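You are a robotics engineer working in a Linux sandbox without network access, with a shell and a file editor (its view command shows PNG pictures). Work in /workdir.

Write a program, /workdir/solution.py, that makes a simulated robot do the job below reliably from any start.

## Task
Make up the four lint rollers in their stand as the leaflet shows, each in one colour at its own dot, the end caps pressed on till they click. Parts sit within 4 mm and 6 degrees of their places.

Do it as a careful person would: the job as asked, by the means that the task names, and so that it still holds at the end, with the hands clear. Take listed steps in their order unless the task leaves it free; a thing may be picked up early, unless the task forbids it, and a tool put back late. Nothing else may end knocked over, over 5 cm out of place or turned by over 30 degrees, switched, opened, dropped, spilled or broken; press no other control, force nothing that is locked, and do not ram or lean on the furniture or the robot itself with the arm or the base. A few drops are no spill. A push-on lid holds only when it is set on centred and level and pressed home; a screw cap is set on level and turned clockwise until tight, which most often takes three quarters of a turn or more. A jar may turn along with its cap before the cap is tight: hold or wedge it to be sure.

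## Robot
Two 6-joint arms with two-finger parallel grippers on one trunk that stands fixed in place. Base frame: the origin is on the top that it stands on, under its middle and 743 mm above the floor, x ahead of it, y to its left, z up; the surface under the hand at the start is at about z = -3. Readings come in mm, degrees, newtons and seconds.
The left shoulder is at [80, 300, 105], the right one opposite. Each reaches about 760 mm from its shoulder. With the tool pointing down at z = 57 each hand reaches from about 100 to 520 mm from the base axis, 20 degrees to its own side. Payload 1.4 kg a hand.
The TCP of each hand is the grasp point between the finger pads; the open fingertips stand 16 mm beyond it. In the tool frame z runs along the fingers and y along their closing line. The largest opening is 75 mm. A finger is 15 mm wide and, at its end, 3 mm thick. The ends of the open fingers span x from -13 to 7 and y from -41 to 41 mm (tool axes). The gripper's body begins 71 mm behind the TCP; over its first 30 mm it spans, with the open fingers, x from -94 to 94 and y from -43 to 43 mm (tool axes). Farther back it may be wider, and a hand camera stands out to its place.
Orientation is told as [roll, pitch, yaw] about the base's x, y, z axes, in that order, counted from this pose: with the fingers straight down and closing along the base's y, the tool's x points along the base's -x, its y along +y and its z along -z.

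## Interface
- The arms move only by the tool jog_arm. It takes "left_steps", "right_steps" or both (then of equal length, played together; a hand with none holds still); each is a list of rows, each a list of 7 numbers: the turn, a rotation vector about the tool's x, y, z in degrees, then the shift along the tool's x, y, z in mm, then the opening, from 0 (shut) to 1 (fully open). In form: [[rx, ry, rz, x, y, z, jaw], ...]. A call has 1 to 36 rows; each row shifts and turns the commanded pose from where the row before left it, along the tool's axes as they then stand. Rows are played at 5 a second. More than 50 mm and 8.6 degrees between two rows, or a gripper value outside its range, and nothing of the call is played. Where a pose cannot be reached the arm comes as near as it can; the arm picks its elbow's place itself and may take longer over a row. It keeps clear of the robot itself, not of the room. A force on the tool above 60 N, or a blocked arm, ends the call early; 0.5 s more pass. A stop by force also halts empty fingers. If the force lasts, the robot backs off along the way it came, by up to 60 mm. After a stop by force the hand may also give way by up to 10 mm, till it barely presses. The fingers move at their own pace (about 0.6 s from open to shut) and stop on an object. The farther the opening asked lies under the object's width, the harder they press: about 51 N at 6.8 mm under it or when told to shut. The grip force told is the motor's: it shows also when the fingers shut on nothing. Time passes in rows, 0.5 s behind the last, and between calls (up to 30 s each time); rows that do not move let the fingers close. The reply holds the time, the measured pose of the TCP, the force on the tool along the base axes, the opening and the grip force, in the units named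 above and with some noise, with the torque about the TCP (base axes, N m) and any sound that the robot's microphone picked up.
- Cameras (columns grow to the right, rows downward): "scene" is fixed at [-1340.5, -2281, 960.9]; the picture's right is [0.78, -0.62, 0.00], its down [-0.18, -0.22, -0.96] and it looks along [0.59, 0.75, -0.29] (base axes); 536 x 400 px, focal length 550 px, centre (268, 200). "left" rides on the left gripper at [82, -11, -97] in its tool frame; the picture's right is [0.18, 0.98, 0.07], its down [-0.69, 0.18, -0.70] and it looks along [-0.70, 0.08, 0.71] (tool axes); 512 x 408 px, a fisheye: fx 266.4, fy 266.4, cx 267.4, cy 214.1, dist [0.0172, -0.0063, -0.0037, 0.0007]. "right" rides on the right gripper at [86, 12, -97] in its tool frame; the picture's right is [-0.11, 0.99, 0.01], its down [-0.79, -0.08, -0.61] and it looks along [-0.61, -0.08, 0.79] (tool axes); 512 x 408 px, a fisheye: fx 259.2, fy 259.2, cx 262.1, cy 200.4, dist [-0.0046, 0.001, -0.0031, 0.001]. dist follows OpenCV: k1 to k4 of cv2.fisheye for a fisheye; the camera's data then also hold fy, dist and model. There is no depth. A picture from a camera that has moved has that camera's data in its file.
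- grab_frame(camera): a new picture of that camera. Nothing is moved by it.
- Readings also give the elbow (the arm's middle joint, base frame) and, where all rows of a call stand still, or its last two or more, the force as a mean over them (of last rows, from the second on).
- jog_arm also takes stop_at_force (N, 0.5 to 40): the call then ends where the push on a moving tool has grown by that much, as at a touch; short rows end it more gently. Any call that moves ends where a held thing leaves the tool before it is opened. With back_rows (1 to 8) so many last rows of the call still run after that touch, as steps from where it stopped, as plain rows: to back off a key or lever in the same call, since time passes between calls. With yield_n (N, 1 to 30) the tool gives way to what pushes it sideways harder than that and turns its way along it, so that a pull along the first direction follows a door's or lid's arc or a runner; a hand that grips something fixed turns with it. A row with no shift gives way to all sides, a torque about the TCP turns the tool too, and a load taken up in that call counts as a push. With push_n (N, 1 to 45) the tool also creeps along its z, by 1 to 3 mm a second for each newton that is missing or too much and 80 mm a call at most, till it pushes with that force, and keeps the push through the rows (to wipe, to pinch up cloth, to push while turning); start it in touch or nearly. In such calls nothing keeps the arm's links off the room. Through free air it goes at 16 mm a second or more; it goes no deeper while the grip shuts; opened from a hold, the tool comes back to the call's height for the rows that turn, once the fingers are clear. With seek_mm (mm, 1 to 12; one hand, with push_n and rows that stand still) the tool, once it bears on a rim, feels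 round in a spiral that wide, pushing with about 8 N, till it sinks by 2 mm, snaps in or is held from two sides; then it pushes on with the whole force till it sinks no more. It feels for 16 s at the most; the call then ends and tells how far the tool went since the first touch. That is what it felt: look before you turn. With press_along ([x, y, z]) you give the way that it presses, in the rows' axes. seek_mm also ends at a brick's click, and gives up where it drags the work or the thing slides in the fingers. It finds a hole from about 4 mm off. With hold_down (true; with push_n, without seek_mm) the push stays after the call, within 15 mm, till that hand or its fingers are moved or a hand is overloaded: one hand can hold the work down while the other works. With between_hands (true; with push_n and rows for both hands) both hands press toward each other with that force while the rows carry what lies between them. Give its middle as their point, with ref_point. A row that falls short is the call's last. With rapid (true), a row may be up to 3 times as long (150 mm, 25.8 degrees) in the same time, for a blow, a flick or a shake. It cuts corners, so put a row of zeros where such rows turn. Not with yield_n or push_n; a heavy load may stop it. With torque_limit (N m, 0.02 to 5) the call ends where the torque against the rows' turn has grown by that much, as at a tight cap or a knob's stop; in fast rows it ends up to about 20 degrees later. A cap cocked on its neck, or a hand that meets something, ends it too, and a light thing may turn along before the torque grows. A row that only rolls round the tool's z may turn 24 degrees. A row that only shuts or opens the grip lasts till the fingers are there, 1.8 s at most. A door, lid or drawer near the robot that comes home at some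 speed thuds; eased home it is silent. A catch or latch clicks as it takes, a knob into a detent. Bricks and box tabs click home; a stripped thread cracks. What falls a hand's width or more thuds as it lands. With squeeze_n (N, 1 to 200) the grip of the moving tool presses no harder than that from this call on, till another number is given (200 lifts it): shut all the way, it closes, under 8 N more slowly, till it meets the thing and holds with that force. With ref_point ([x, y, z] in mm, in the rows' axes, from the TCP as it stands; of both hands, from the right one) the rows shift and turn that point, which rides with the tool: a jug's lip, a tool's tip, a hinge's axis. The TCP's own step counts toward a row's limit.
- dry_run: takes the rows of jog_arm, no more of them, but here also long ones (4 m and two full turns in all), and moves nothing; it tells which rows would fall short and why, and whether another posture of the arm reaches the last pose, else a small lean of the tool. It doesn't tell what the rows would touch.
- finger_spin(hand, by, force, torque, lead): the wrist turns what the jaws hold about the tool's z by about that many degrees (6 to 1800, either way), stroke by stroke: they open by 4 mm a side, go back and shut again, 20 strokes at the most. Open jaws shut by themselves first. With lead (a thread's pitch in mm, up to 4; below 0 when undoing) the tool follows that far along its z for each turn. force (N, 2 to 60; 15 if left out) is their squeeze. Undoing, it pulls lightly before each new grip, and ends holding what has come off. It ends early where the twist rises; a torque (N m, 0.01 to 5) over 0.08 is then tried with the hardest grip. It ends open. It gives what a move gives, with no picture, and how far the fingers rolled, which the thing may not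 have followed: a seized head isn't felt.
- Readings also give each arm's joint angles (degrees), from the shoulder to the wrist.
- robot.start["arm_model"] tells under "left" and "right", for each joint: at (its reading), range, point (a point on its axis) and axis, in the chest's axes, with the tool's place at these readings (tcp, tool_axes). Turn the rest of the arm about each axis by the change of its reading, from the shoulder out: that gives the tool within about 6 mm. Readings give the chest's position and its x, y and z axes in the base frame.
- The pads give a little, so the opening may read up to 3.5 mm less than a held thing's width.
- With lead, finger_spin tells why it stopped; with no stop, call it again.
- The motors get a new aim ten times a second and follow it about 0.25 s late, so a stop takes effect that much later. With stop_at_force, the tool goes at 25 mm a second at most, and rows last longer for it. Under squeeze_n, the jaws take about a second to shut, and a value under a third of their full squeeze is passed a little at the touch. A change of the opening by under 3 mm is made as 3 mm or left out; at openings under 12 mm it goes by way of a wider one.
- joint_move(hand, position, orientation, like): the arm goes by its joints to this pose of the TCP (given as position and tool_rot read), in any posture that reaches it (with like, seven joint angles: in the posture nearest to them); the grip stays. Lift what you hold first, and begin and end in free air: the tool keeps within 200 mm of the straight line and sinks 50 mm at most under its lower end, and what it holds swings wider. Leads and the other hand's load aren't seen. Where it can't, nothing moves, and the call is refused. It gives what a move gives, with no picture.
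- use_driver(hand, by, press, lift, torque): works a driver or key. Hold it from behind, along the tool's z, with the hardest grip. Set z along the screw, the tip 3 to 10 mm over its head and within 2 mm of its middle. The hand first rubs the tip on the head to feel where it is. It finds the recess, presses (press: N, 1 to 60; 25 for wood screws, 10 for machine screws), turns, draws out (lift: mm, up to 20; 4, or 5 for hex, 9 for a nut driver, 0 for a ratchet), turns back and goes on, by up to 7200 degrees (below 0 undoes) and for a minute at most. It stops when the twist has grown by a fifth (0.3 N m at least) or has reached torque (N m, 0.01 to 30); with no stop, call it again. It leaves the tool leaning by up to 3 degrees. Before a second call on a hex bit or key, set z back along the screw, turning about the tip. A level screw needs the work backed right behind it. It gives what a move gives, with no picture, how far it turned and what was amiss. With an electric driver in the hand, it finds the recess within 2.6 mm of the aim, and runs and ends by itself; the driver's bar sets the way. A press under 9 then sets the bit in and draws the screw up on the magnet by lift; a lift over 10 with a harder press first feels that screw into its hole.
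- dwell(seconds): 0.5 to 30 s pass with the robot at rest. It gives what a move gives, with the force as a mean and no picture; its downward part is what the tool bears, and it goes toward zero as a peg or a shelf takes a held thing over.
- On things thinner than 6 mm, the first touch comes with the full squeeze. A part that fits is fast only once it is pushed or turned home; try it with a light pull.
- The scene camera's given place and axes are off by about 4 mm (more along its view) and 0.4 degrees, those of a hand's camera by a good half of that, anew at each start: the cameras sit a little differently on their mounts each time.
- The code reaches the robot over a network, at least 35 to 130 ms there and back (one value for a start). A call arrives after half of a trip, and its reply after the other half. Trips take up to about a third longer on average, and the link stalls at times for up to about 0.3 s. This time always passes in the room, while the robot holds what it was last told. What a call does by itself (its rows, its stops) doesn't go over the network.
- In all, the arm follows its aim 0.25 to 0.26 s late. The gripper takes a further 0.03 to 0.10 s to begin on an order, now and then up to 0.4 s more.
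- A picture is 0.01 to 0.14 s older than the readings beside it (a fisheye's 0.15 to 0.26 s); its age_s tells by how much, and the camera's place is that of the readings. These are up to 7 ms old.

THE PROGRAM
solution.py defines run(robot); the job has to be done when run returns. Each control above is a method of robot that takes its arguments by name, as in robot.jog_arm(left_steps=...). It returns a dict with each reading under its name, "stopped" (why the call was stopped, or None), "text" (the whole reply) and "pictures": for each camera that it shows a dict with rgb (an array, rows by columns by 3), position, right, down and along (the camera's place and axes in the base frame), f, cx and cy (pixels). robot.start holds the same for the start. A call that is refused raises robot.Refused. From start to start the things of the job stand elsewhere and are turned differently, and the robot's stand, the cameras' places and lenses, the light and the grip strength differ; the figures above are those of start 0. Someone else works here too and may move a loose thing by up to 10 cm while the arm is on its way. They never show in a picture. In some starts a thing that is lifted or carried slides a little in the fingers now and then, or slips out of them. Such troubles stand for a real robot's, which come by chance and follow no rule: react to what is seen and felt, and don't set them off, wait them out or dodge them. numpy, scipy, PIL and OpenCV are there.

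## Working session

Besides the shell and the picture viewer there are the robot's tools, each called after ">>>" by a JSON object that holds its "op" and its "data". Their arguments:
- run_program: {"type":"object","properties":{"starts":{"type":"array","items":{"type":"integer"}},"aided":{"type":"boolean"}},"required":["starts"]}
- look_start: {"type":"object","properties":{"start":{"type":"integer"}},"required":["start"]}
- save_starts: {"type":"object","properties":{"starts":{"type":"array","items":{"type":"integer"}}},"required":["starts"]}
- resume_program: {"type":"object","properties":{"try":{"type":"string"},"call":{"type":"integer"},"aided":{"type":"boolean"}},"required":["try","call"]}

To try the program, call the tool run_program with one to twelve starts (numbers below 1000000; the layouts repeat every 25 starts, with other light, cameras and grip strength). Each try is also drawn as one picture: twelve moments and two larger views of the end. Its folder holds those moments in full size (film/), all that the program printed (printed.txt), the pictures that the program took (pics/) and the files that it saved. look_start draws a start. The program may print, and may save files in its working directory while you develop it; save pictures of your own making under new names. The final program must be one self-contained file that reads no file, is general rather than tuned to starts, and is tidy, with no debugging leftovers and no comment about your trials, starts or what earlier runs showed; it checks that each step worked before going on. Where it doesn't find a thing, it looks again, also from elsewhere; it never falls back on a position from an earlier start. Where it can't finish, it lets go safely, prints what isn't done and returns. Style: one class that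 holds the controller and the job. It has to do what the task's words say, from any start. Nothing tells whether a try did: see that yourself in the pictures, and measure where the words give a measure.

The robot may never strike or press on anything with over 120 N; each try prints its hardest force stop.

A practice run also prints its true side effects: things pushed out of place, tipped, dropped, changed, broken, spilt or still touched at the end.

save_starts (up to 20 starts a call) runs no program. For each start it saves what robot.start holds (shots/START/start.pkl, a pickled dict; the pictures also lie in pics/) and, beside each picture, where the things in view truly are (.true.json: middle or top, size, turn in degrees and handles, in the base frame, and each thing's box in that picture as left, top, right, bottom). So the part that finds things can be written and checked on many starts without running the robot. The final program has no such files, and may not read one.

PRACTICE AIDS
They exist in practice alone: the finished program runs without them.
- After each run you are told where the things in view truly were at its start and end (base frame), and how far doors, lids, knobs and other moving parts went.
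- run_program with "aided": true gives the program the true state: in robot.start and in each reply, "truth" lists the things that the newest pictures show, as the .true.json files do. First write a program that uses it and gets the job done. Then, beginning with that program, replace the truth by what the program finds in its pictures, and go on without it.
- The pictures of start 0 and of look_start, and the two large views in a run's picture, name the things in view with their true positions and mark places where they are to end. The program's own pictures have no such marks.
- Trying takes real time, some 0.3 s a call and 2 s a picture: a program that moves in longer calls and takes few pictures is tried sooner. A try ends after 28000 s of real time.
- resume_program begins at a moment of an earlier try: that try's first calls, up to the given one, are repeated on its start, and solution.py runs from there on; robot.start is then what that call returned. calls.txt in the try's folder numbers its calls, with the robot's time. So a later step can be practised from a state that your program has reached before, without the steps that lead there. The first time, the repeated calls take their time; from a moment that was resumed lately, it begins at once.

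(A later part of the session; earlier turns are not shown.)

```bash
cd /workdir && cat src/d_motion.py
```

```text
    # ------------------------------------------------------------------------------------------ keeping clear

    def hulls(self, thing):
        """Cylinders (start, end, radius) that cover a thing."""
        p, R = self.pose(thing)
        if thing.kind == "stand":
            pieces = [(socket_place(i), socket_place(i) + Z * HEIGHT["socket"], RADIUS["socket"]) for i in range(4)]
        elif thing.kind == "handle":
            pieces = [(0 * Z, Z * GRIP_LENGTH, RADIUS["handle"]), (Z * GRIP_LENGTH, Z * HEIGHT["handle"], ROD_RADIUS)]
        else:
            pieces = [(0 * Z, Z * HEIGHT[thing.kind], RADIUS[thing.kind])]
        return [(p + R @ start * self.scale, p + R @ end * self.scale, radius * self.scale)
                for start, end, radius in pieces]

    def tool_balls(self, arm):
        """Balls that cover an arm's gripper and what it holds, in the tool frame."""
        p, R = self.pose(arm)
        balls = []
        for start, end, radius in self.hulls(arm.held) if arm.held else []:
            rim = turn(2, np.linspace(0, 360, int(radius / 2.5), endpoint=False)) @ X @ self.pose(arm.held)[1].T
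            for middle in np.linspace(start, end, 2 + int(length(end - start) / 18)):
                balls += [[*(middle + spoke * (radius - 3) - p) @ R, 4] for spoke in rim]
        return np.vstack([*balls, gripper_balls(max(arm.opening, arm.jaw), arm.mount[0])])

    def surroundings(self, arm, near=(), other_postures=None):
        """What an arm has to keep clear of. At work its fingers may come up to the things that are named as near."""
        other = self.arms[OTHER[arm.hand]]
        postures = self.posture(other)[None] if other_postures is None else np.reshape(other_postures, (-1, 6))
        centres, radii = arm_balls(other, postures, self.tool_balls(other))
        shapes = [(cylinder_distance, piece, False) for piece in MAST]
        shapes += [(box_distance, box, False) for box in self.boxes] + [(box_distance, box, True) for box in self.trays]
        shapes += [(box_distance, (foot, np.eye(3), FOOT_HALF), True) for foot in FOOT.values()]
        shapes.append((cylinder_distance, (FOOT[other.hand], SHOULDER[other.hand] + Z * 50, 65), False))
        for thing in self.things:
            if thing.rest not in (None, "held"):
                shapes += [(cylinder_distance, hull, thing.slot in near) for hull in self.hulls(thing)]
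        if self.stand.rest:
            shapes.append((box_distance, (*self.pose(self.stand), STAND_HALF * [1, 1, 2] * self.scale), False))
        return Record(shapes=shapes, centres=centres.reshape(-1, 3), radii=np.tile(radii, len(postures)) + 8)

    def clearance(self, arm, q, tool_balls, around, at_work=False):
        """The least distance, for each posture, between an arm and its surroundings, itself included."""
        centres, radii = arm_balls(arm, q, tool_balls)
        base, _, _, hand = LINK_ENDS
        own = body_gap(arm.hand, centres, radii)
        if (own < 40).any():
            as_read = arm_balls(AS_READ[arm.hand], q[own < 40] - self.joint_errors(arm, q[own.argmin()]), tool_balls)
            own[own < 40] = np.minimum(own[own < 40] + 4, body_gap(arm.hand, *as_read))
        wrist = np.sum((centres[:, hand - 1] - SHOULDER[arm.hand]) * turn(2, q[:, 0])[..., 0], 1) - 50
        centres, radii = centres[:, base:], radii[base:]
        fingers = at_work * 999.0 * (np.arange(len(radii)) >= len(radii) - 2 * len(FINGER_BALLS))
        gaps = (centres[..., 2] - radii - self.bench) * (1 if at_work else 0.4) + radii + fingers
        if len(around.radii):
            gaps = np.minimum(gaps, ball_gaps(centres, around.centres[None], around.radii))
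        middles = centres.mean(0)
        spread = length(centres - middles).max(0) + radii + 40
        for distance, shape, near in around.shapes:
            close = distance(middles, *shape) < spread
            if close.any():
                gaps[:, close] = np.minimum(gaps[:, close], distance(centres[:, close], *shape) + near * fingers[close])
        return np.min([(gaps - radii).min(1), own, wrist], 0)

    def link_up(self, arm, ends, gaps_along):
        """Any postures that lead from one end to the other through free air, found by two random trees; else None."""
        def grow(tree, target):
            branch = min(tree, key=lambda branch: length((branch[-1] - target) * JOINT_REACH))
            line, spare = gaps_along(branch[-1], target, 20 if count < 120 else 10)
            blocked = np.flatnonzero(spare[0] < 0)
            tree.append(branch + [line[int(blocked[0] * 0.7)] if len(blocked) else target])
            return not len(blocked)

        trees, count = ([[ends[0]]], [[ends[1]]]), 0
        if grow(trees[0], ends[1]):
            return list(ends)
        for count in range(450):
            spread = self.random.uniform(20, 200 + count) / JOINT_REACH
            target = self.random.normal(ends[0] + (ends[1] - ends[0]) * self.random.beta(0.5, 0.5), spread)
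            grow(trees[count % 2], np.clip(target, *joint_limits(arm)))
            if grow(trees[1 - count % 2], trees[count % 2][-1][-1]):
                return trees[0][-1] + trees[1][-1][-2::-1]
        return None

    def route(self, arm, goal):
        """Postures that lead an arm to the goal by a short way that gives all things a wide berth; else None."""
        balls, around = self.tool_balls(arm), self.surroundings(arm)
        ends = np.array([self.posture(arm), goal])
        tight = self.clearance(arm, ends, balls, around) - 2

        def gaps_along(a, b, margin):
            """Postures on a leg, and by how much their clearance exceeds what is needed and what is wished for."""
            line = np.linspace(a, b, 2 + int(length((b - a) * JOINT_REACH) / 10))
            ways = length((line[:, None] - ends) * JOINT_REACH)
            levels = [np.minimum(most, (tight + rise * ways).min(1)) for most, rise in ((margin, 0.15), (BERTH, 0.25))]
            return line, self.clearance(arm, line, balls, around) - np.array(levels)

        def cost(a, b):
            needed, wished = gaps_along(a, b, 10)[1]
            return 15 + np.sum(1 - np.minimum(wished / 4, 0) ** 3 + 1e4 * (needed < 0))

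        path = self.link_up(arm, ends, gaps_along)
        costs = [cost(*leg) for leg in pairwise(path or [])]
        for count in range(160):
            if sum(costs) < length((goal - ends[0]) * JOINT_REACH) / 10 + 25 + count:
                break
            i, j = np.sort(self.random.choice(len(path), 2, replace=False))
            k, spread = self.random.integers(i, j), self.random.uniform(0, 60) / JOINT_REACH
            via = self.random.normal(path[k] + (path[k + 1] - path[k]) * self.random.beta(0.5, 0.5), spread)
            detour = [path[i], np.clip(via, *joint_limits(arm)), path[j]][::2 if j > i + 1 and count % 4 == 0 else 1]
            new = [cost(*leg) for leg in pairwise(detour)]
            if sum(new) < sum(costs[i:j]):
                path[i:j + 1], costs[i:j] = detour, new
        return path

    # ------------------------------------------------------------------------------------------ moving

    def posture(self, arm):
        """The joint angles that an arm is believed to have truly."""
        return arm.q + self.joint_errors(arm, arm.q)

    def anchor(self, arm):
        """Command an arm to where it is, so that its commanded pose is known."""
        arm.aim, arm.command = self.read_pose(arm.hand), arm.q
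        try:
            self.take_reading(self.robot.joint_move(hand=arm.hand, position=self.reading[arm.hand + "_position"],
                                                    orientation=self.reading[arm.hand + "_tool_rot"]))
        except self.robot.Refused:
            arm.lag_covariance[:, 3, 3] += 0.5

    def play(self, arm, commands, **options):
        """Send joint commands to an arm, as rows of steps of its tool that are rounded as the robot rounds them."""
        waiting, rows = list(np.clip(commands, *JOINT_STOPS)), []
        while waiting:
            (p, R), chain = arm.aim, arm_chain(AS_READ[arm.hand], waiting[0])
            swing, shift = rotation_vector(R.T @ chain.R).round(2), ((chain.p - p) @ R).round(1)
            if length(swing) > 8.4 or length(shift) > 48:
                waiting.insert(0, (arm.command + waiting[0]) / 2)
            else:
                rows.append(np.r_[swing, shift, arm.jaw / FULL_OPENING].tolist())
                arm.aim, arm.command = (p + R @ shift, R @ rotation(swing)), waiting.pop(0)
        for first in range(0, len(rows), 36):
            self.take_reading(self.robot.jog_arm(**{arm.hand + "_steps": rows[first:first + 36]}, **options))
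            self.clicked |= any(sound in self.reading["text"] for sound in ("click", "snap"))
            if self.reading["stopped"]:
                reason = self.reading["stopped"]
                self.anchor(arm)
                self.anchor(self.arms[OTHER[arm.hand]])
                raise RuntimeError(reason)
        if arm.held and arm.opening < arm.width - 6:
            raise RuntimeError(f"the {arm.held.colour} {arm.held.kind} has slipped out of the fingers")
        if "out of reach" in self.reading["text"]:
            self.anchor(arm)

    def drive(self, arm, path, free=True):
        """Follow true postures, with the commands ahead by the joints' lag, which is learnt in free air."""
        start, at, way, commands = arm.q, arm.q, np.zeros(6), []
        for posture in path:
            goal = posture - self.joint_errors(arm, posture)
            turned = (np.abs(goal - at) > 0.08) & (np.sign(goal - at) != way)
            start, way = np.where(turned, at, start), np.where(turned, np.sign(goal - at), way)
            at = np.where(way * (goal - at) > 0, goal, at)
            chain = arm_chain(arm, at)
            torques = gravity_torques(chain)
            causes = np.column_stack([way, way * np.abs(torques), torques, np.ones(6)])
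            payload = WEIGHT[arm.held.kind] if arm.held else 0
            commands.append(at + np.sum(arm.lag * causes, 1) + deflection(chain, chain.p, Z * payload))
        self.play(arm, commands + commands[-1:])
        if free:
            spread = np.einsum("jab,jb->ja", arm.lag_covariance, causes)
            telling = (np.abs(at - start) > 0.4) & (np.abs(at - arm.q) < 1.2) & (arm.command == commands[-1])
            gain = spread * (telling / (np.sum(spread * causes, 1) + 0.2 ** 2))[:, None]
            arm.lag += gain * (at - arm.q)[:, None]
            arm.lag_covariance += (0.04 * LAG_SPREAD[:, None]) ** 2 * np.eye(4) - gain[:, :, None] * spread[:, None]

    def withdraw(self, arm):
        """Raise an arm clear of the work, on its own side."""
        swing = 15 * SIDE[arm.hand]
        p = SHOULDER[arm.hand] + turn(2, swing) @ [270, 0, 215]
        self.travel(arm, joint_angles(arm, p, tool_axes(swing, 42)), precedence=False)

    def travel(self, arm, goal, precedence=True):
        """Take an arm to a posture through free air; if it has precedence, the other arm makes way where it must."""
        if joint_room(arm, goal) < -6:
            raise RuntimeError(f"a pose is out of the {arm.hand} arm's reach")
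        path = self.route(arm, goal)
        if path is None and precedence:
            self.withdraw(self.arms[OTHER[arm.hand]])
            path = self.route(arm, goal)
        if path is None:
            raise RuntimeError(f"the {arm.hand} arm finds no free way")
        arm.watched = None
        for a, b in zip(path, path[1:]):
            chain = arm_chain(arm, np.linspace(a, b, 9))
            swing = length(rotation_vector(chain.R[1:] @ chain.R[:-1].transpose(0, 2, 1)))
            rows = 8 * max(length(np.diff(chain.p, axis=0)).max() / 42, swing.max() / 8, np.abs(b - a).max() / 80)
            self.drive(arm, a + (b - a) * eased(rows)[:, None])
            if np.abs(self.posture(arm) - b).max() > 4:
                self.anchor(arm)
                self.drive(arm, self.posture(arm) + (a - self.posture(arm)) * eased(rows)[:, None], free=False)
                self.stand.missed = 2
                raise RuntimeError(f"the {arm.hand} arm was held up on its way")

    def glide(self, arm, p, R, step=10.0, free=True):
        """Move the tool to a pose along a straight line."""
        here, axes = self.pose(arm)
        swing = rotation_vector(R @ axes.T)
        shares = eased(max(length(p - here), 3 * length(swing)) / step)[:, None]
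        path = joint_angles(arm, here + (p - here) * shares, rotation(swing * shares) @ axes)
        if joint_room(arm, path).min() < -6:
            raise RuntimeError(f"a pose is out of the {arm.hand} arm's reach")
        self.drive(arm, path, free)

    def settle(self, arm, p, R, tolerance, point=np.zeros(3)):
        """Bring the tool to a pose in free air and nudge it till a point of it is within the tolerance; else False."""
        for count in range(7):
            self.glide(arm, p, R)
            here, axes = self.pose(arm)
            miss = length((here - p + (axes - R) @ point) * [1, 1, 0.7])
            if miss < tolerance * (1 + count / 6):
                break
        return miss < tolerance + 3

    def set_jaws(self, arm, opening, squeeze=200):
        arm.jaw = min(opening, FULL_OPENING)
        self.play(arm, [arm.command] * 2, squeeze_n=squeeze)

    # ------------------------------------------------------------------------------------------ looking around

    def viewpoint(self, arm, target, distance, elevation, across, other_postures=None, depth=0):
        """Put a camera where it sees a point, and this deep below it, well and from the side of a direction."""
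        headings, tilts, ranges, glances = (grid.ravel() for grid in np.meshgrid(
            np.arange(-180, 180, 15) + self.random.uniform(0, 15), np.arange(0, 70, 10),
            distance * np.array([0.8, 1.0, 1.3, 1.7, 2.2]), range(len(GLANCES))))
        R = tool_axes(headings, tilts)
        sight = np.einsum("nij,nj->ni", R, GLANCES[glances])
        eyes = target - sight * ranges[:, None]
        q = joint_angles(arm, eyes - R @ arm.mount[0], R)
        cost = (np.abs(np.log(ranges / distance)) + np.abs(np.degrees(np.arcsin(-sight[:, 2])) - elevation) / 50
                + np.array([0, 0.14, 0.14, 0.5])[glances] + length((q - arm.q) * JOINT_REACH) / 1500
                + 1.5 * (sight @ unit(across)) ** 2)
        lowest = self.bench + (150 if self.stand.missed < 2 else 260)
        able = (joint_room(arm, q) > 4) & (np.minimum(eyes, eyes - R @ arm.mount[0])[:, 2] > lowest)
        order = np.flatnonzero(able)[np.argsort(cost[able])][:400]
        around = self.surroundings(arm, other_postures=other_postures)
        for first in range(0, len(order), 40):
            batch = order[first:first + 40]
            good = self.clearance(arm, q[batch], gripper_balls(FULL_OPENING, arm.mount[0]), around) > 24
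            lines = np.linspace(eyes[batch], target - 45 * sight[batch], 16, axis=1)
            good &= ball_gaps(lines, around.centres[None], around.radii).min(1) > -4
            lines -= np.linspace(0 * Z, depth * Z, 16)
            for shape_distance, shape, _ in around.shapes:
                good &= shape_distance(lines, *shape).min(1) > 0
            if good.any():
                arm.jaw = FULL_OPENING
                self.travel(arm, q[batch[good][0]])
                arm.watched = target
                return True
        return False

    def still_picture(self, arm):
        self.play(arm, [arm.command])
        return self.picture(arm)

    def survey(self):
        """Picture the bench from above what may stand on it, and find the parts, the tray and the leaflets."""
        self.list_parts()
        unknown = [(np.array([500, 0, 0]), np.eye(3), np.array([370, 900, 105])),
                   (np.array([500, 0, -50]), turn(1, 31), np.array([80, 900, 420]))]
        self.boxes, views = unknown, []
        for arm in self.arms.values():
            self.anchor(arm)
            self.drive(arm, self.posture(arm) - eased(1)[:, None] * [0, 3, 3, 0, 0, 0])
        for arm in self.arms.values():
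            arm.jaw = 0
            for swing, reach, height, tilt, twist in SURVEY:
                swing *= SIDE[arm.hand]
                p = SHOULDER[arm.hand] * [1, 1, 0] + turn(2, swing) @ [reach, 0, height]
                self.travel(arm, joint_angles(arm, p, tool_axes(swing + twist * SIDE[arm.hand], tilt)))
                views.append(self.still_picture(arm))
                arm.palettes.append(views[-1].palette)
        self.map_bench(views)
        self.search(views)

    def map_bench(self, views):
        self.boxes = []
        self.rough_calibration(views)
        self.find_missing(views)
        list(self.revisit(views))
        self.bare = tint_shares(views, self.bench)[0]["bench"]
        self.boxes = leaflet_boxes(views, self.bench, [thing.p for thing in self.located() if thing.colour == "grey"])
        for thing in self.located():
            if thing.rest == "lying" and thing.p[2] > self.bench + 18:
                middle = thing.p + thing.R[:, 2] * HEIGHT["handle"] / 2 * self.scale - Z * 24
                self.trays.append((middle, align(X, unit(thing.R[:, 2] * [1, 1, 0])), np.array([130, 45, 18])))

    def look_at(self, place):
        """A studied picture of a place from the nearer camera that can get a view of it; else None."""
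        for arm in sorted(self.arms.values(), key=lambda arm: abs(length(place - SHOULDER[arm.hand]) - 330)):
            if self.viewpoint(arm, place, 250, self.random.uniform(45, 75), self.random.normal(size=3) * [1, 1, 0]):
                return self.study(self.still_picture(arm))
        return None

    def search(self, earlier=()):
        """Find the things that have gone missing: where they were, round about there, and all over the bench."""
        places, views = [], list(earlier)
        for thing in self.located():
            place = np.mean([hull[:2] for hull in self.hulls(thing)], (0, 1))
            for _ in range(3 if thing.seat or thing is self.stand else 1):
                if thing.missed >= 2 and (self.stand.rest or not thing.seat):
                    views += filter(None, [self.look_at(place)])
            if thing.missed >= 2 and (self.stand.rest or not thing.seat):
                thing.rest = thing.seat = None
                places += [place * [1, 1, 0] + turn(2, 137.5 * k) @ X * 45 * np.sqrt(k) for k in range(7)]
            elif not self.stand.rest:
                thing.missed = 0
        for place in places + [np.array(spot, float) for spot in 2 * SEARCH]:
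            if not self.missing():
                return
            views += filter(None, [self.look_at(place)])
            self.find_missing(views[-5:] if self.stand.rest else views[-30:])
        if self.missing():
            raise RuntimeError("not found: " + ", ".join(f"{thing.colour} {thing.kind}" for thing in self.missing()))
```

```bash
cd /workdir && cat src/a_geometry.py
```

```text
"""Make up four lint rollers in their stand with a two-armed robot.

The order is the leaflet's: handles, guard rings, cores, refills, end caps.

The hand cameras first survey the bench. One Kalman filter then holds the poses of all parts together with the
errors of both arms, and every picture refines it by the outlines of the parts. Each part is looked at again before
it is taken, measured in the fingers, lined up over its seat with both cameras, lowered, and checked where it sits.

Lengths are in mm, angles in degrees and forces in newtons. A pose is a point p and a rotation matrix R.
"""
from itertools import pairwise, product
from types import SimpleNamespace as Record

import cv2
import numpy as np
from scipy.optimize import least_squares
from scipy.spatial import ConvexHull
from scipy.spatial.transform import Rotation

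# ---------------------------------------------------------------------------------------------------- geometry

X, Y, Z = np.eye(3)
DEGREE = np.pi / 180
TOOL_DOWN = np.diag([-1.0, 1.0, -1.0])


def length(v):
    return np.sqrt(np.sum(np.square(v), axis=-1))


def unit(v):
    return v / (length(v)[..., None] + 1e-12)


def turn(axis, degrees):
    """Rotation(s) about the x, y or z axis, which is given as 0, 1 or 2."""
    angle = np.radians(degrees)
    i, j = (axis + 1) % 3, (axis + 2) % 3
    R = np.zeros(np.shape(angle) + (3, 3))
    R[..., axis, axis] = 1
    R[..., i, i] = R[..., j, j] = np.cos(angle)
    R[..., j, i] = np.sin(angle)
    R[..., i, j] = -R[..., j, i]
    return R


def rotation(vector):
    return Rotation.from_rotvec(vector, degrees=True).as_matrix()


def rotation_vector(R):
    return Rotation.from_matrix(R).as_rotvec(degrees=True)


def angle_between(a, b):
    return np.degrees(np.arctan2(length(np.cross(a, b)), np.sum(a * b, axis=-1)))


def align(a, b):
    """The smallest rotation that takes direction a to direction b."""
    return rotation(unit(np.cross(a, b)) * angle_between(a, b))


def frames_about(axis, toward, step):
    """Rotations whose z is the axis, this many degrees apart; the first one's x leans toward a direction."""
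    across = unit(np.cross(axis, toward))
    return np.column_stack([np.cross(across, axis), across, axis]) @ turn(2, np.arange(0, 360, step))


def twist_map(origin, R, point):
    """Takes a small shift and turn of a frame, in the axes R, to the shift and turn of a point that rides on it."""
    M = np.zeros((6, 6))
    M[:3, :3] = M[3:, 3:] = R
    M[:3, 3:] = np.cross(R.T, point - origin).T * DEGREE
    return M


def eased(steps):
    """Shares of a way that is this many full steps long, with a gentle start and end."""
    count = int(np.ceil(steps + min(steps, 2) + 1e-6))
    speeds = np.minimum(np.minimum(np.arange(1, count + 1), np.arange(count, 0, -1)), 3)
    return np.cumsum(speeds) / speeds.sum()


def tool_axes(heading, tilt):
    """Tool rotation(s) with a level closing line and the fingers raised from straight down toward the heading."""
    return turn(2, heading) @ turn(1, -np.asarray(tilt, float)) @ TOOL_DOWN


# ---------------------------------------------------------------------------------------------------- the arms

SIDE = {"left": 1, "right": -1}
OTHER = {"left": "right", "right": "left"}
SHOULDER = {hand: np.array([60.0, 300.0 * side, 105.0]) for hand, side in SIDE.items()}
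SHOULDER_OFFSET, UPPER_ARM, FOREARM, WRIST = 20.0, 264.0, np.array([245.0, 0.0, 60.0]), 74.0
WRIST_TO_TCP = np.array([44.0, 0.0, 166.3])
FLANGE = turn(1, 90)
JOINT_LOW = np.array([-135.0, -80.0, -66.0, -84.0, -78.0, -112.0])
JOINT_HIGH = np.array([135.0, 112.0, 80.0, 85.0, 78.0, 112.0])
JOINT_STOPS = np.array([[-146.0, -87.0, -87.0, -87.0, -87.0, -117.0], [146.0, 117.0, 84.0, 87.0, 87.0, 117.0]])
LINK_MASSES = (1.47, 0.98, 0.47, 0.4, 0.7)
JOINT_REACH = np.array([5.5, 5.5, 5.5, 4.5, 4.0, 3.0])
STIFFNESS = np.array([80.0, 80.0, 80.0, 10.0, 10.0, 10.0]) * DEGREE
FULL_OPENING = 75.0

# An arm's errors: joint offsets, sag for each N m, backlash, the joints' play and the whole arm's stray, which differ
# with each posture, and the shift and turn of its camera's mount and of its base. The readings and commands are those
# of an arm without any.
OFFSET, SAG, BACKLASH, PLAY, STRAY, MOUNT, BASE = (slice(*span) for span in pairwise((0, 6, 12, 18, 24, 27, 33, 39)))
ARM_ERRORS = np.r_[np.zeros(6), [0, 0.045, 0.06, 0.3, 0.36, 0.3], [0.14, 0.055, 0.02, 0.13, 0.11, 0.08], np.zeros(15),
                   [0, 0, 0, 0, -0.77, 0]]
ARM_SPREAD = np.r_[[1.5, 0.3, 0.3, 2.4, 2.0, 2.5], [0, 0.02, 0.03, 0.1, 0.2, 0.3], [0.03, 0, 0, 0.04, 0.04, 0.04],
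                   [0.09, 0.07, 0.07, 0.1, 0.1, 0.1], [0.3, 0.3, 0.3], [2.5, 2.5, 2.5, 0.25, 0.25, 0.25],
                   [3, 2.5, 2, 0.2, 0.3, 0]]
AS_READ = {hand: Record(hand=hand, errors=np.zeros(len(ARM_ERRORS))) for hand in SIDE}

# The arms' foot plates, the balls over both that the robot keeps each hand out of, and the camera mast between them.
FOOT, FOOT_HALF = {hand: shoulder * [1, 1, 0] for hand, shoulder in SHOULDER.items()}, np.array([38, 102, 14])
GUARDED = {hand: np.array([[*FOOT[foot] + [0, y, z], radius]
                           for foot, half, z, radius in ((hand, 72, 32, 44), (OTHER[hand], 79, 18, 49))
                           for y in np.linspace(-half, half, 7)]) for hand in SIDE}
MAST = [(np.array(start, float), np.array(end, float), radius) for start, end, radius in (
    ([-5, 0, -10], [-5, 0, 62], 60), ([0, 0, 0], [0, 0, 122], 48), ([0, 0, 115], [-140, 0, 500], 30))]

# How far each joint stops short of its command: by friction, by friction for each N m, by sag for each N m, and anyway.
LAG = np.array([[0.32, 0, 0, 0], [0.17, 0.125, 0, -0.1], [0.15, 0.125, 0, -0.1], [0.55, 0.37, 0, -0.05],
                [0.5, 0.5, 0, 0], [0.43, 0.2, 0, 0]])
LAG_SPREAD = np.array([[0.08, 0, 0, 0.03]] + 2 * [[0.08, 0.03, 0.03, 0.08]] + 3 * [[0.12, 0.15, 0.12, 0.06]])

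# Corners of the convex pieces of a finger (y counts from its pad) and of the palm, in the tool frame.
FINGER = (np.array([[7, 0, 16], [7, 3, 16], [-6, 0, 16], [-6, 3, 16], [7, 0, -70], [7, 30, -70], [7, 30, -46],
                    [-55, 0, -35], [-55, 10, -35], [-55, 0, -70], [-55, 23, -70]], float),
          np.array([[-55, 0, -35], [-55, 10, -35], [-55, 0, -70], [-55, 23, -70], [-102, 0, -52], [-102, 22, -52],
                    [-102, 0, -70], [-102, 22, -70]], float))
FINGERTIPS = FINGER[0][0]
PALM = np.array([[x, y, z] for x in (-104, 8) for y in (-42, 42) for z in (-135, -63)], float)

# Balls (x, y, z, radius) that cover the links, each in the frame of its link.
LINK_BALLS = [np.array(balls, float) for balls in (
    [[0, 0, -65, 46], [20, 0, 0, 46]],
    [[0, 0, z, 43] for z in (55, 105, 155, 205)],
    [[0, 0, 0, 48], [45, 0, 55, 42]] + [[x, 0, 60, 37] for x in (95, 145, 195)],
    [[0, 0, 0, 40], [64, 0, 50, 35], [64, 0, 80, 36]])]
LINK_ENDS = np.cumsum([len(balls) for balls in LINK_BALLS])
HAND_BALLS = np.array([[-44, 0, z, 32] for z in (-180, -145, -112)]
                      + [[x, y, -80, 19] for x in (-88, -48, -9) for y in (-24, 0, 24)], float)
FINGER_BALLS = np.array([[3.5, 1.5, 12.5, 4], [-5, 1.5, 10, 4.5], [2, 3, 2, 5.5], [-13, 2.5, 0, 6], [0, 6, -12, 8],
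                         [-24, 4, -14, 9], [-3, 12, -30, 12], [-38, 8, -33, 13], [-6, 17, -52, 16],
                         [-45, 12, -55, 16], [-86, 11, -61, 15]], float)


def arm_base(arm):
    return SHOULDER[arm.hand] + arm.errors[BASE][:3] + arm.errors[STRAY], rotation(arm.errors[BASE][3:])


def arm_chain(arm, q):
    """Joint points, joint axes, link frames and tool pose for one or many sets of joint angles."""
    q, (origin, upright) = np.asarray(q, float), arm_base(arm)
    base = upright @ turn(2, q[..., 0])
    upper = base @ turn(1, q[..., 1])
    fore = upper @ turn(1, q[..., 2])
    wrist = fore @ turn(1, q[..., 3])
    R = wrist @ turn(2, -q[..., 4]) @ turn(0, q[..., 5]) @ FLANGE
    shoulder = origin + SHOULDER_OFFSET * base[..., 0]
    elbow = shoulder + UPPER_ARM * upper[..., 2]
    knuckle = elbow + fore @ FOREARM
    centre = knuckle + WRIST * wrist[..., 0]
    points = [np.broadcast_to(origin, elbow.shape), shoulder, elbow, knuckle, centre, centre]
    axes = [base[..., 2], base[..., 1], base[..., 1], base[..., 1], -wrist[..., 2], R[..., 2]]
    return Record(points=np.stack(points, -2), axes=np.stack(axes, -2), frames=(base, upper, fore, wrist),
                  p=centre + R @ WRIST_TO_TCP, R=R)


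def joint_angles(arm, p, R):
    """Joint angles, with the elbow up, for one or many tool poses; NaN where a pose is out of reach."""
    origin, upright = arm_base(arm)
    centre = (p - R @ WRIST_TO_TCP - origin) @ upright
    swing = np.degrees(np.arctan2(centre[..., 1], centre[..., 0]))
    M = turn(2, -swing) @ upright.T @ R @ FLANGE.T
    sideways = -np.degrees(np.arcsin(np.clip(M[..., 1, 0], -1, 1)))
    pitch = np.degrees(np.arctan2(-M[..., 2, 0], M[..., 0, 0]))
    M = turn(2, sideways) @ turn(1, -pitch) @ M
    roll = np.degrees(np.arctan2(M[..., 2, 1], M[..., 1, 1]))
    out = length(centre[..., :2]) - SHOULDER_OFFSET - WRIST * np.cos(pitch * DEGREE)
    up = centre[..., 2] + WRIST * np.sin(pitch * DEGREE)
    fore = length(FOREARM)
    cosine = (out ** 2 + up ** 2 - UPPER_ARM ** 2 - fore ** 2) / (2 * UPPER_ARM * fore)
    bend = np.where(np.abs(cosine) <= 1, np.arccos(np.clip(cosine, -1, 1)), np.nan)
    shoulder = np.degrees(np.arctan2(out, up) - np.arctan2(fore * np.sin(bend), UPPER_ARM + fore * np.cos(bend)))
    elbow = np.degrees(bend + np.arctan2(FOREARM[2], FOREARM[0])) - 90
    return np.stack([swing, shoulder, elbow, pitch - shoulder - elbow, sideways, roll], -1)


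def joint_limits(arm):
    """The range of the true joint angles in which their readings are within the limits too."""
    return JOINT_LOW + np.maximum(arm.errors[OFFSET], -1), JOINT_HIGH + np.minimum(arm.errors[OFFSET], 1)


def joint_room(arm, q):
    """How far the joints stay from their limits; below zero where a posture can't be taken."""
    low, high = joint_limits(arm)
    return np.nan_to_num(np.minimum(q - low, high - q), nan=-99).min(-1)


def arm_jacobian(chain, point):
    """Shift and turn of a point on the hand for one degree of each joint."""
    return np.vstack([np.cross(chain.axes, point - chain.points).T * DEGREE, chain.axes.T])


def gravity_torques(chain):
    """The torque (N m) that the arm's own weight puts on each joint."""
    points = chain.points
    centres = [*(points[1:5] + points[2:6]) / 2, points[5] + chain.R @ [20, 0, 80]]
    torques = np.zeros(6)
    for link, (centre, mass) in enumerate(zip(centres, LINK_MASSES), 2):
        torques[:link] -= 9.81e-3 * mass * np.cross(chain.axes, centre - points)[:link, 2]
    return torques


def deflection(chain, point, force):
    """How far the commands have to lead the joints for the hand to push with a force at a point."""
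    return np.cross(chain.axes, point - chain.points) @ force / 1000 / STIFFNESS


def gripper_pieces(opening):
    """Corners of the gripper's convex pieces in the tool frame."""
    return [(piece + Y * opening / 2) * [1, side, 1] for piece in FINGER for side in (1, -1)] + [PALM]


def gripper_balls(opening, camera):
    """Balls that cover the gripper and its camera in the tool frame; those of the fingers come last."""
    body = camera + [6, 0, -12]
    stalk = [[*np.array([-15, 0, -124]) * (1 - k) + body * k, 9] for k in (0.25, 0.45, 0.65)]
    fingers = [(FINGER_BALLS + [0, opening / 2, 0, 0]) * [1, side, 1, 1] for side in (1, -1)]
    return np.vstack([HAND_BALLS, stalk, [[*body, 20]], *fingers])


def arm_balls(arm, q, tool_balls):
    """Centres (postures x balls x 3) and radii of the balls that cover an arm, from the shoulder out."""
    chain = arm_chain(arm, q)
    frames = [(chain.points[:, i], chain.frames[i], balls) for i, balls in enumerate(LINK_BALLS)]
    frames.append((chain.p, chain.R, tool_balls))
    centres = [p[:, None] + balls[:, :3] @ R.transpose(0, 2, 1) for p, R, balls in frames]
    return np.concatenate(centres, 1), np.concatenate([balls[:, 3] for _, _, balls in frames])


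def cylinder_distance(points, start, end, radius):
    half = length(end - start) / 2
    offset = points - (start + end) / 2
    along = offset @ unit(end - start)
    side = np.sqrt(np.maximum(np.einsum("...i,...i", offset, offset) - along ** 2, 0)) - radius
    ends = np.abs(along) - half
    return np.where((side > 0) & (ends > 0), np.hypot(side, ends), np.maximum(side, ends))


def ball_gaps(points, centres, radii):
    """For rows of points, the distance from each to the nearest ball of the same row."""
    squares = np.sum(points ** 2, 2)[:, :, None] + np.sum(centres ** 2, 2)[:, None]
    return (np.sqrt(np.abs(squares - 2 * points @ centres.transpose(0, 2, 1))) - radii).min(2)


def body_gap(hand, centres, radii):
    """How far the hand stays from its own upper arm, the arms' feet and the mast, for rows of an arm's balls."""
    _, upper, _, wrist = LINK_ENDS
    gaps = [ball_gaps(centres[:, wrist:], centres[:, :upper], radii[:upper]),
            ball_gaps(centres[:, wrist:], GUARDED[hand][None, :, :3], GUARDED[hand][:, 3])]
    gaps += [cylinder_distance(centres[:, wrist:], *piece) + 3 for piece in MAST[:2]]
    return (np.min(gaps, 0) - radii[wrist:]).min(1)


def box_distance(points, centre, R, half):
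    excess = np.abs((points - centre) @ R) - half
    return length(np.maximum(excess, 0)) + np.minimum(excess.max(-1), 0)


# ---------------------------------------------------------------------------------------------------- the parts

COLOURS = ("red", "orange", "green", "blue")
TINTS = ("grey", "bench", "wood") + COLOURS

# Sections (radius, height) of the parts, anticlockwise, for a kit of scale 1; the true scale is measured.
PROFILES = {kind: np.array(profile, float) for kind, profile in {
    "handle": [[0, 0], [9.9, 0], [11, 1.2], [11, 36], [13.1, 52], [13.5, 60], [13.5, 73], [12.9, 82], [11.75, 91.3],
               [4.85, 91.3], [4.85, 208.5], [2.7, 211.1], [0, 211.1]],
    "ring": [[6.5, 0], [23.9, 0], [24.8, 0.9], [24.8, 9], [24, 9.8], [6.5, 9.8], [5.6, 8.9], [5.6, 0.9]],
    "core": [[5.6, 0], [17.8, 0], [18.7, 1], [18.7, 99.9], [5.6, 99.9]],
    "refill": [[19.6, 0], [24.05, 0], [24.05, 101.5], [19.6, 101.5]],
    "cap": [[0, 0], [20.7, 0], [21.2, 0.5], [21.2, 13.9], [19.4, 16], [0, 16]],
    "socket": [[13.1, 9.7], [18.2, 9.7], [18.2, 41.2], [13.1, 41.2]],
    "dot": [[0, 9.7], [9.1, 9.7], [9.1, 9.9], [0, 9.9]]}.items()}
RADIUS = {kind: profile[:, 0].max() for kind, profile in PROFILES.items()}
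HEIGHT = {kind: profile[:, 1].max() for kind, profile in PROFILES.items()}
GRIP_LENGTH, GRIP_BULGE, ROD_RADIUS, HANDLE_SLANT = 91.0, 66.0, 4.8, 93.6
STAND_HALF = np.array([159.0, 45.5, 4.85])
SOCKET_PITCH, SOCKET_ROW, DOT_ROW = 79.05, -9.0, 27.9


def socket_place(index):
    return np.array([(index - 1.5) * SOCKET_PITCH, SOCKET_ROW, 0.0])


def solids_of(thing):
    """The solids of revolution of a thing, each as its profile, its place in the thing's frame and its tint."""
    if thing.kind != "stand":
        return [(PROFILES[thing.kind], np.zeros(3), thing.colour)]
    dots = [(PROFILES["dot"], socket_place(i) + Y * (DOT_ROW - SOCKET_ROW), colour)
            for i, colour in enumerate(thing.order)]
    return dots + [(PROFILES["socket"], socket_place(i), "grey") for i in range(len(thing.order))]


def outline(profile, eye, spacing, with_creases):
    """Points, tangents and outward directions along the edges of a solid seen from eye, and which are creases."""
    edges = np.roll(profile, -1, 0) - profile
    normals = unit(edges[:, ::-1] * [1, -1])
    out, bearing = np.hypot(eye[0], eye[1]) + 1e-9, np.arctan2(eye[1], eye[0])
    level = normals[:, 1] * (eye[2] - profile[:, 1]) - normals[:, 0] * profile[:, 0]
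    rows = []
    for i, (corner, edge, normal) in enumerate(zip(profile, edges, normals)):
        if corner[0] > 0 and normals[i - 1] @ edge < 0:
            angles = np.linspace(0, 2 * np.pi, max(12, int(2 * np.pi * corner[0] / spacing)), endpoint=False) + 0.1
            before, after = (normals[k, 0] * out * np.cos(angles) + level[k] > 0 for k in (i - 1, i))
            crease = before & after & with_creases
            rows += [[angles[k], *corner, 0, 0, 1, *(normals[i - 1] + normal), crease[k]]
                     for k in np.flatnonzero((before != after) | crease)]
        if corner[0] > 0 and abs(level[i]) < abs(normal[0]) * out:
            angle, count = np.arccos(-level[i] / (normal[0] * out)), round(length(edge) / spacing)
            rows += [[side * angle, *(corner + edge * (k + 0.5) / count), *unit(edge), 0, *normal, False]
                     for side in (1, -1) for k in range(count)]
    rows = np.array(rows, float).reshape(-1, 9)
    frames = turn(2, np.degrees(rows[:, 0] + bearing))
    radial, around = frames[..., 0], frames[..., 1]
    return (radial * rows[:, 1:2] + Z * rows[:, 2:3], radial * rows[:, 3:4] + Z * rows[:, 4:5] + around * rows[:, 5:6],
            radial * rows[:, 6:7] + Z * rows[:, 7:8], rows[:, 8] > 0)


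def hidden_by_solid(profile, eye, points):
    """Which points a solid hides from the eye; all are given in the solid's frame."""
    edges = np.roll(profile, -1, 0) - profile
    nr, nz = unit(edges[:, ::-1] * [1, -1]).T
    rays = points - eye
    offset = nr * profile[:, 0] + nz * (profile[:, 1] - eye[2])
    a = nr ** 2 * np.sum(rays[:, :2] ** 2, 1)[:, None] - (nz * rays[:, 2:]) ** 2
    b = nr ** 2 * (rays[:, :2] @ eye[:2])[:, None] + offset * nz * rays[:, 2:]
    c = nr ** 2 * (eye[:2] @ eye[:2]) - offset ** 2
    root = np.sqrt(np.maximum(b * b - a * c, 0))
    t = np.stack([-b - root, -b + root]) / (a + 1e-12)
    hits = eye + t[..., None] * rays[:, None]
    dr, dz = np.hypot(hits[..., 0], hits[..., 1]) - profile[:, 0], hits[..., 2] - profile[:, 1]
    share = (dr * edges[:, 0] + dz * edges[:, 1]) / np.sum(edges ** 2, 1)
    on_face = (np.abs(nr * dr + nz * dz) < 0.02) & (share >= 0) & (share <= 1)
    return (on_face & (t > 0) & (t < 1 - 2 / length(rays)[:, None])).any((0, 2))


def hidden_by_piece(corners, eye, points, margin):
    """Which points a convex piece, grown by the margin, hides from the eye."""
    planes = ConvexHull(corners).equations
    rate = (points - eye) @ planes[:, :3].T
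    t = -(planes[:, :3] @ eye + planes[:, 3] - margin) / (rate + 1e-12)
    enter, leave = np.where(rate < 0, t, 0).max(1), np.where(rate > 0, t, 1).min(1)
    return (enter < leave) & (enter < 1 - 5 / length(points - eye))


def hidden_by_balls(centres, radii, eye, points):
    along = np.clip(unit(points - eye) @ (centres - eye).T, 0, length(points - eye)[:, None] - 8)
    return (length(eye + along[..., None] * unit(points - eye)[:, None] - centres) < radii).any(1)
```

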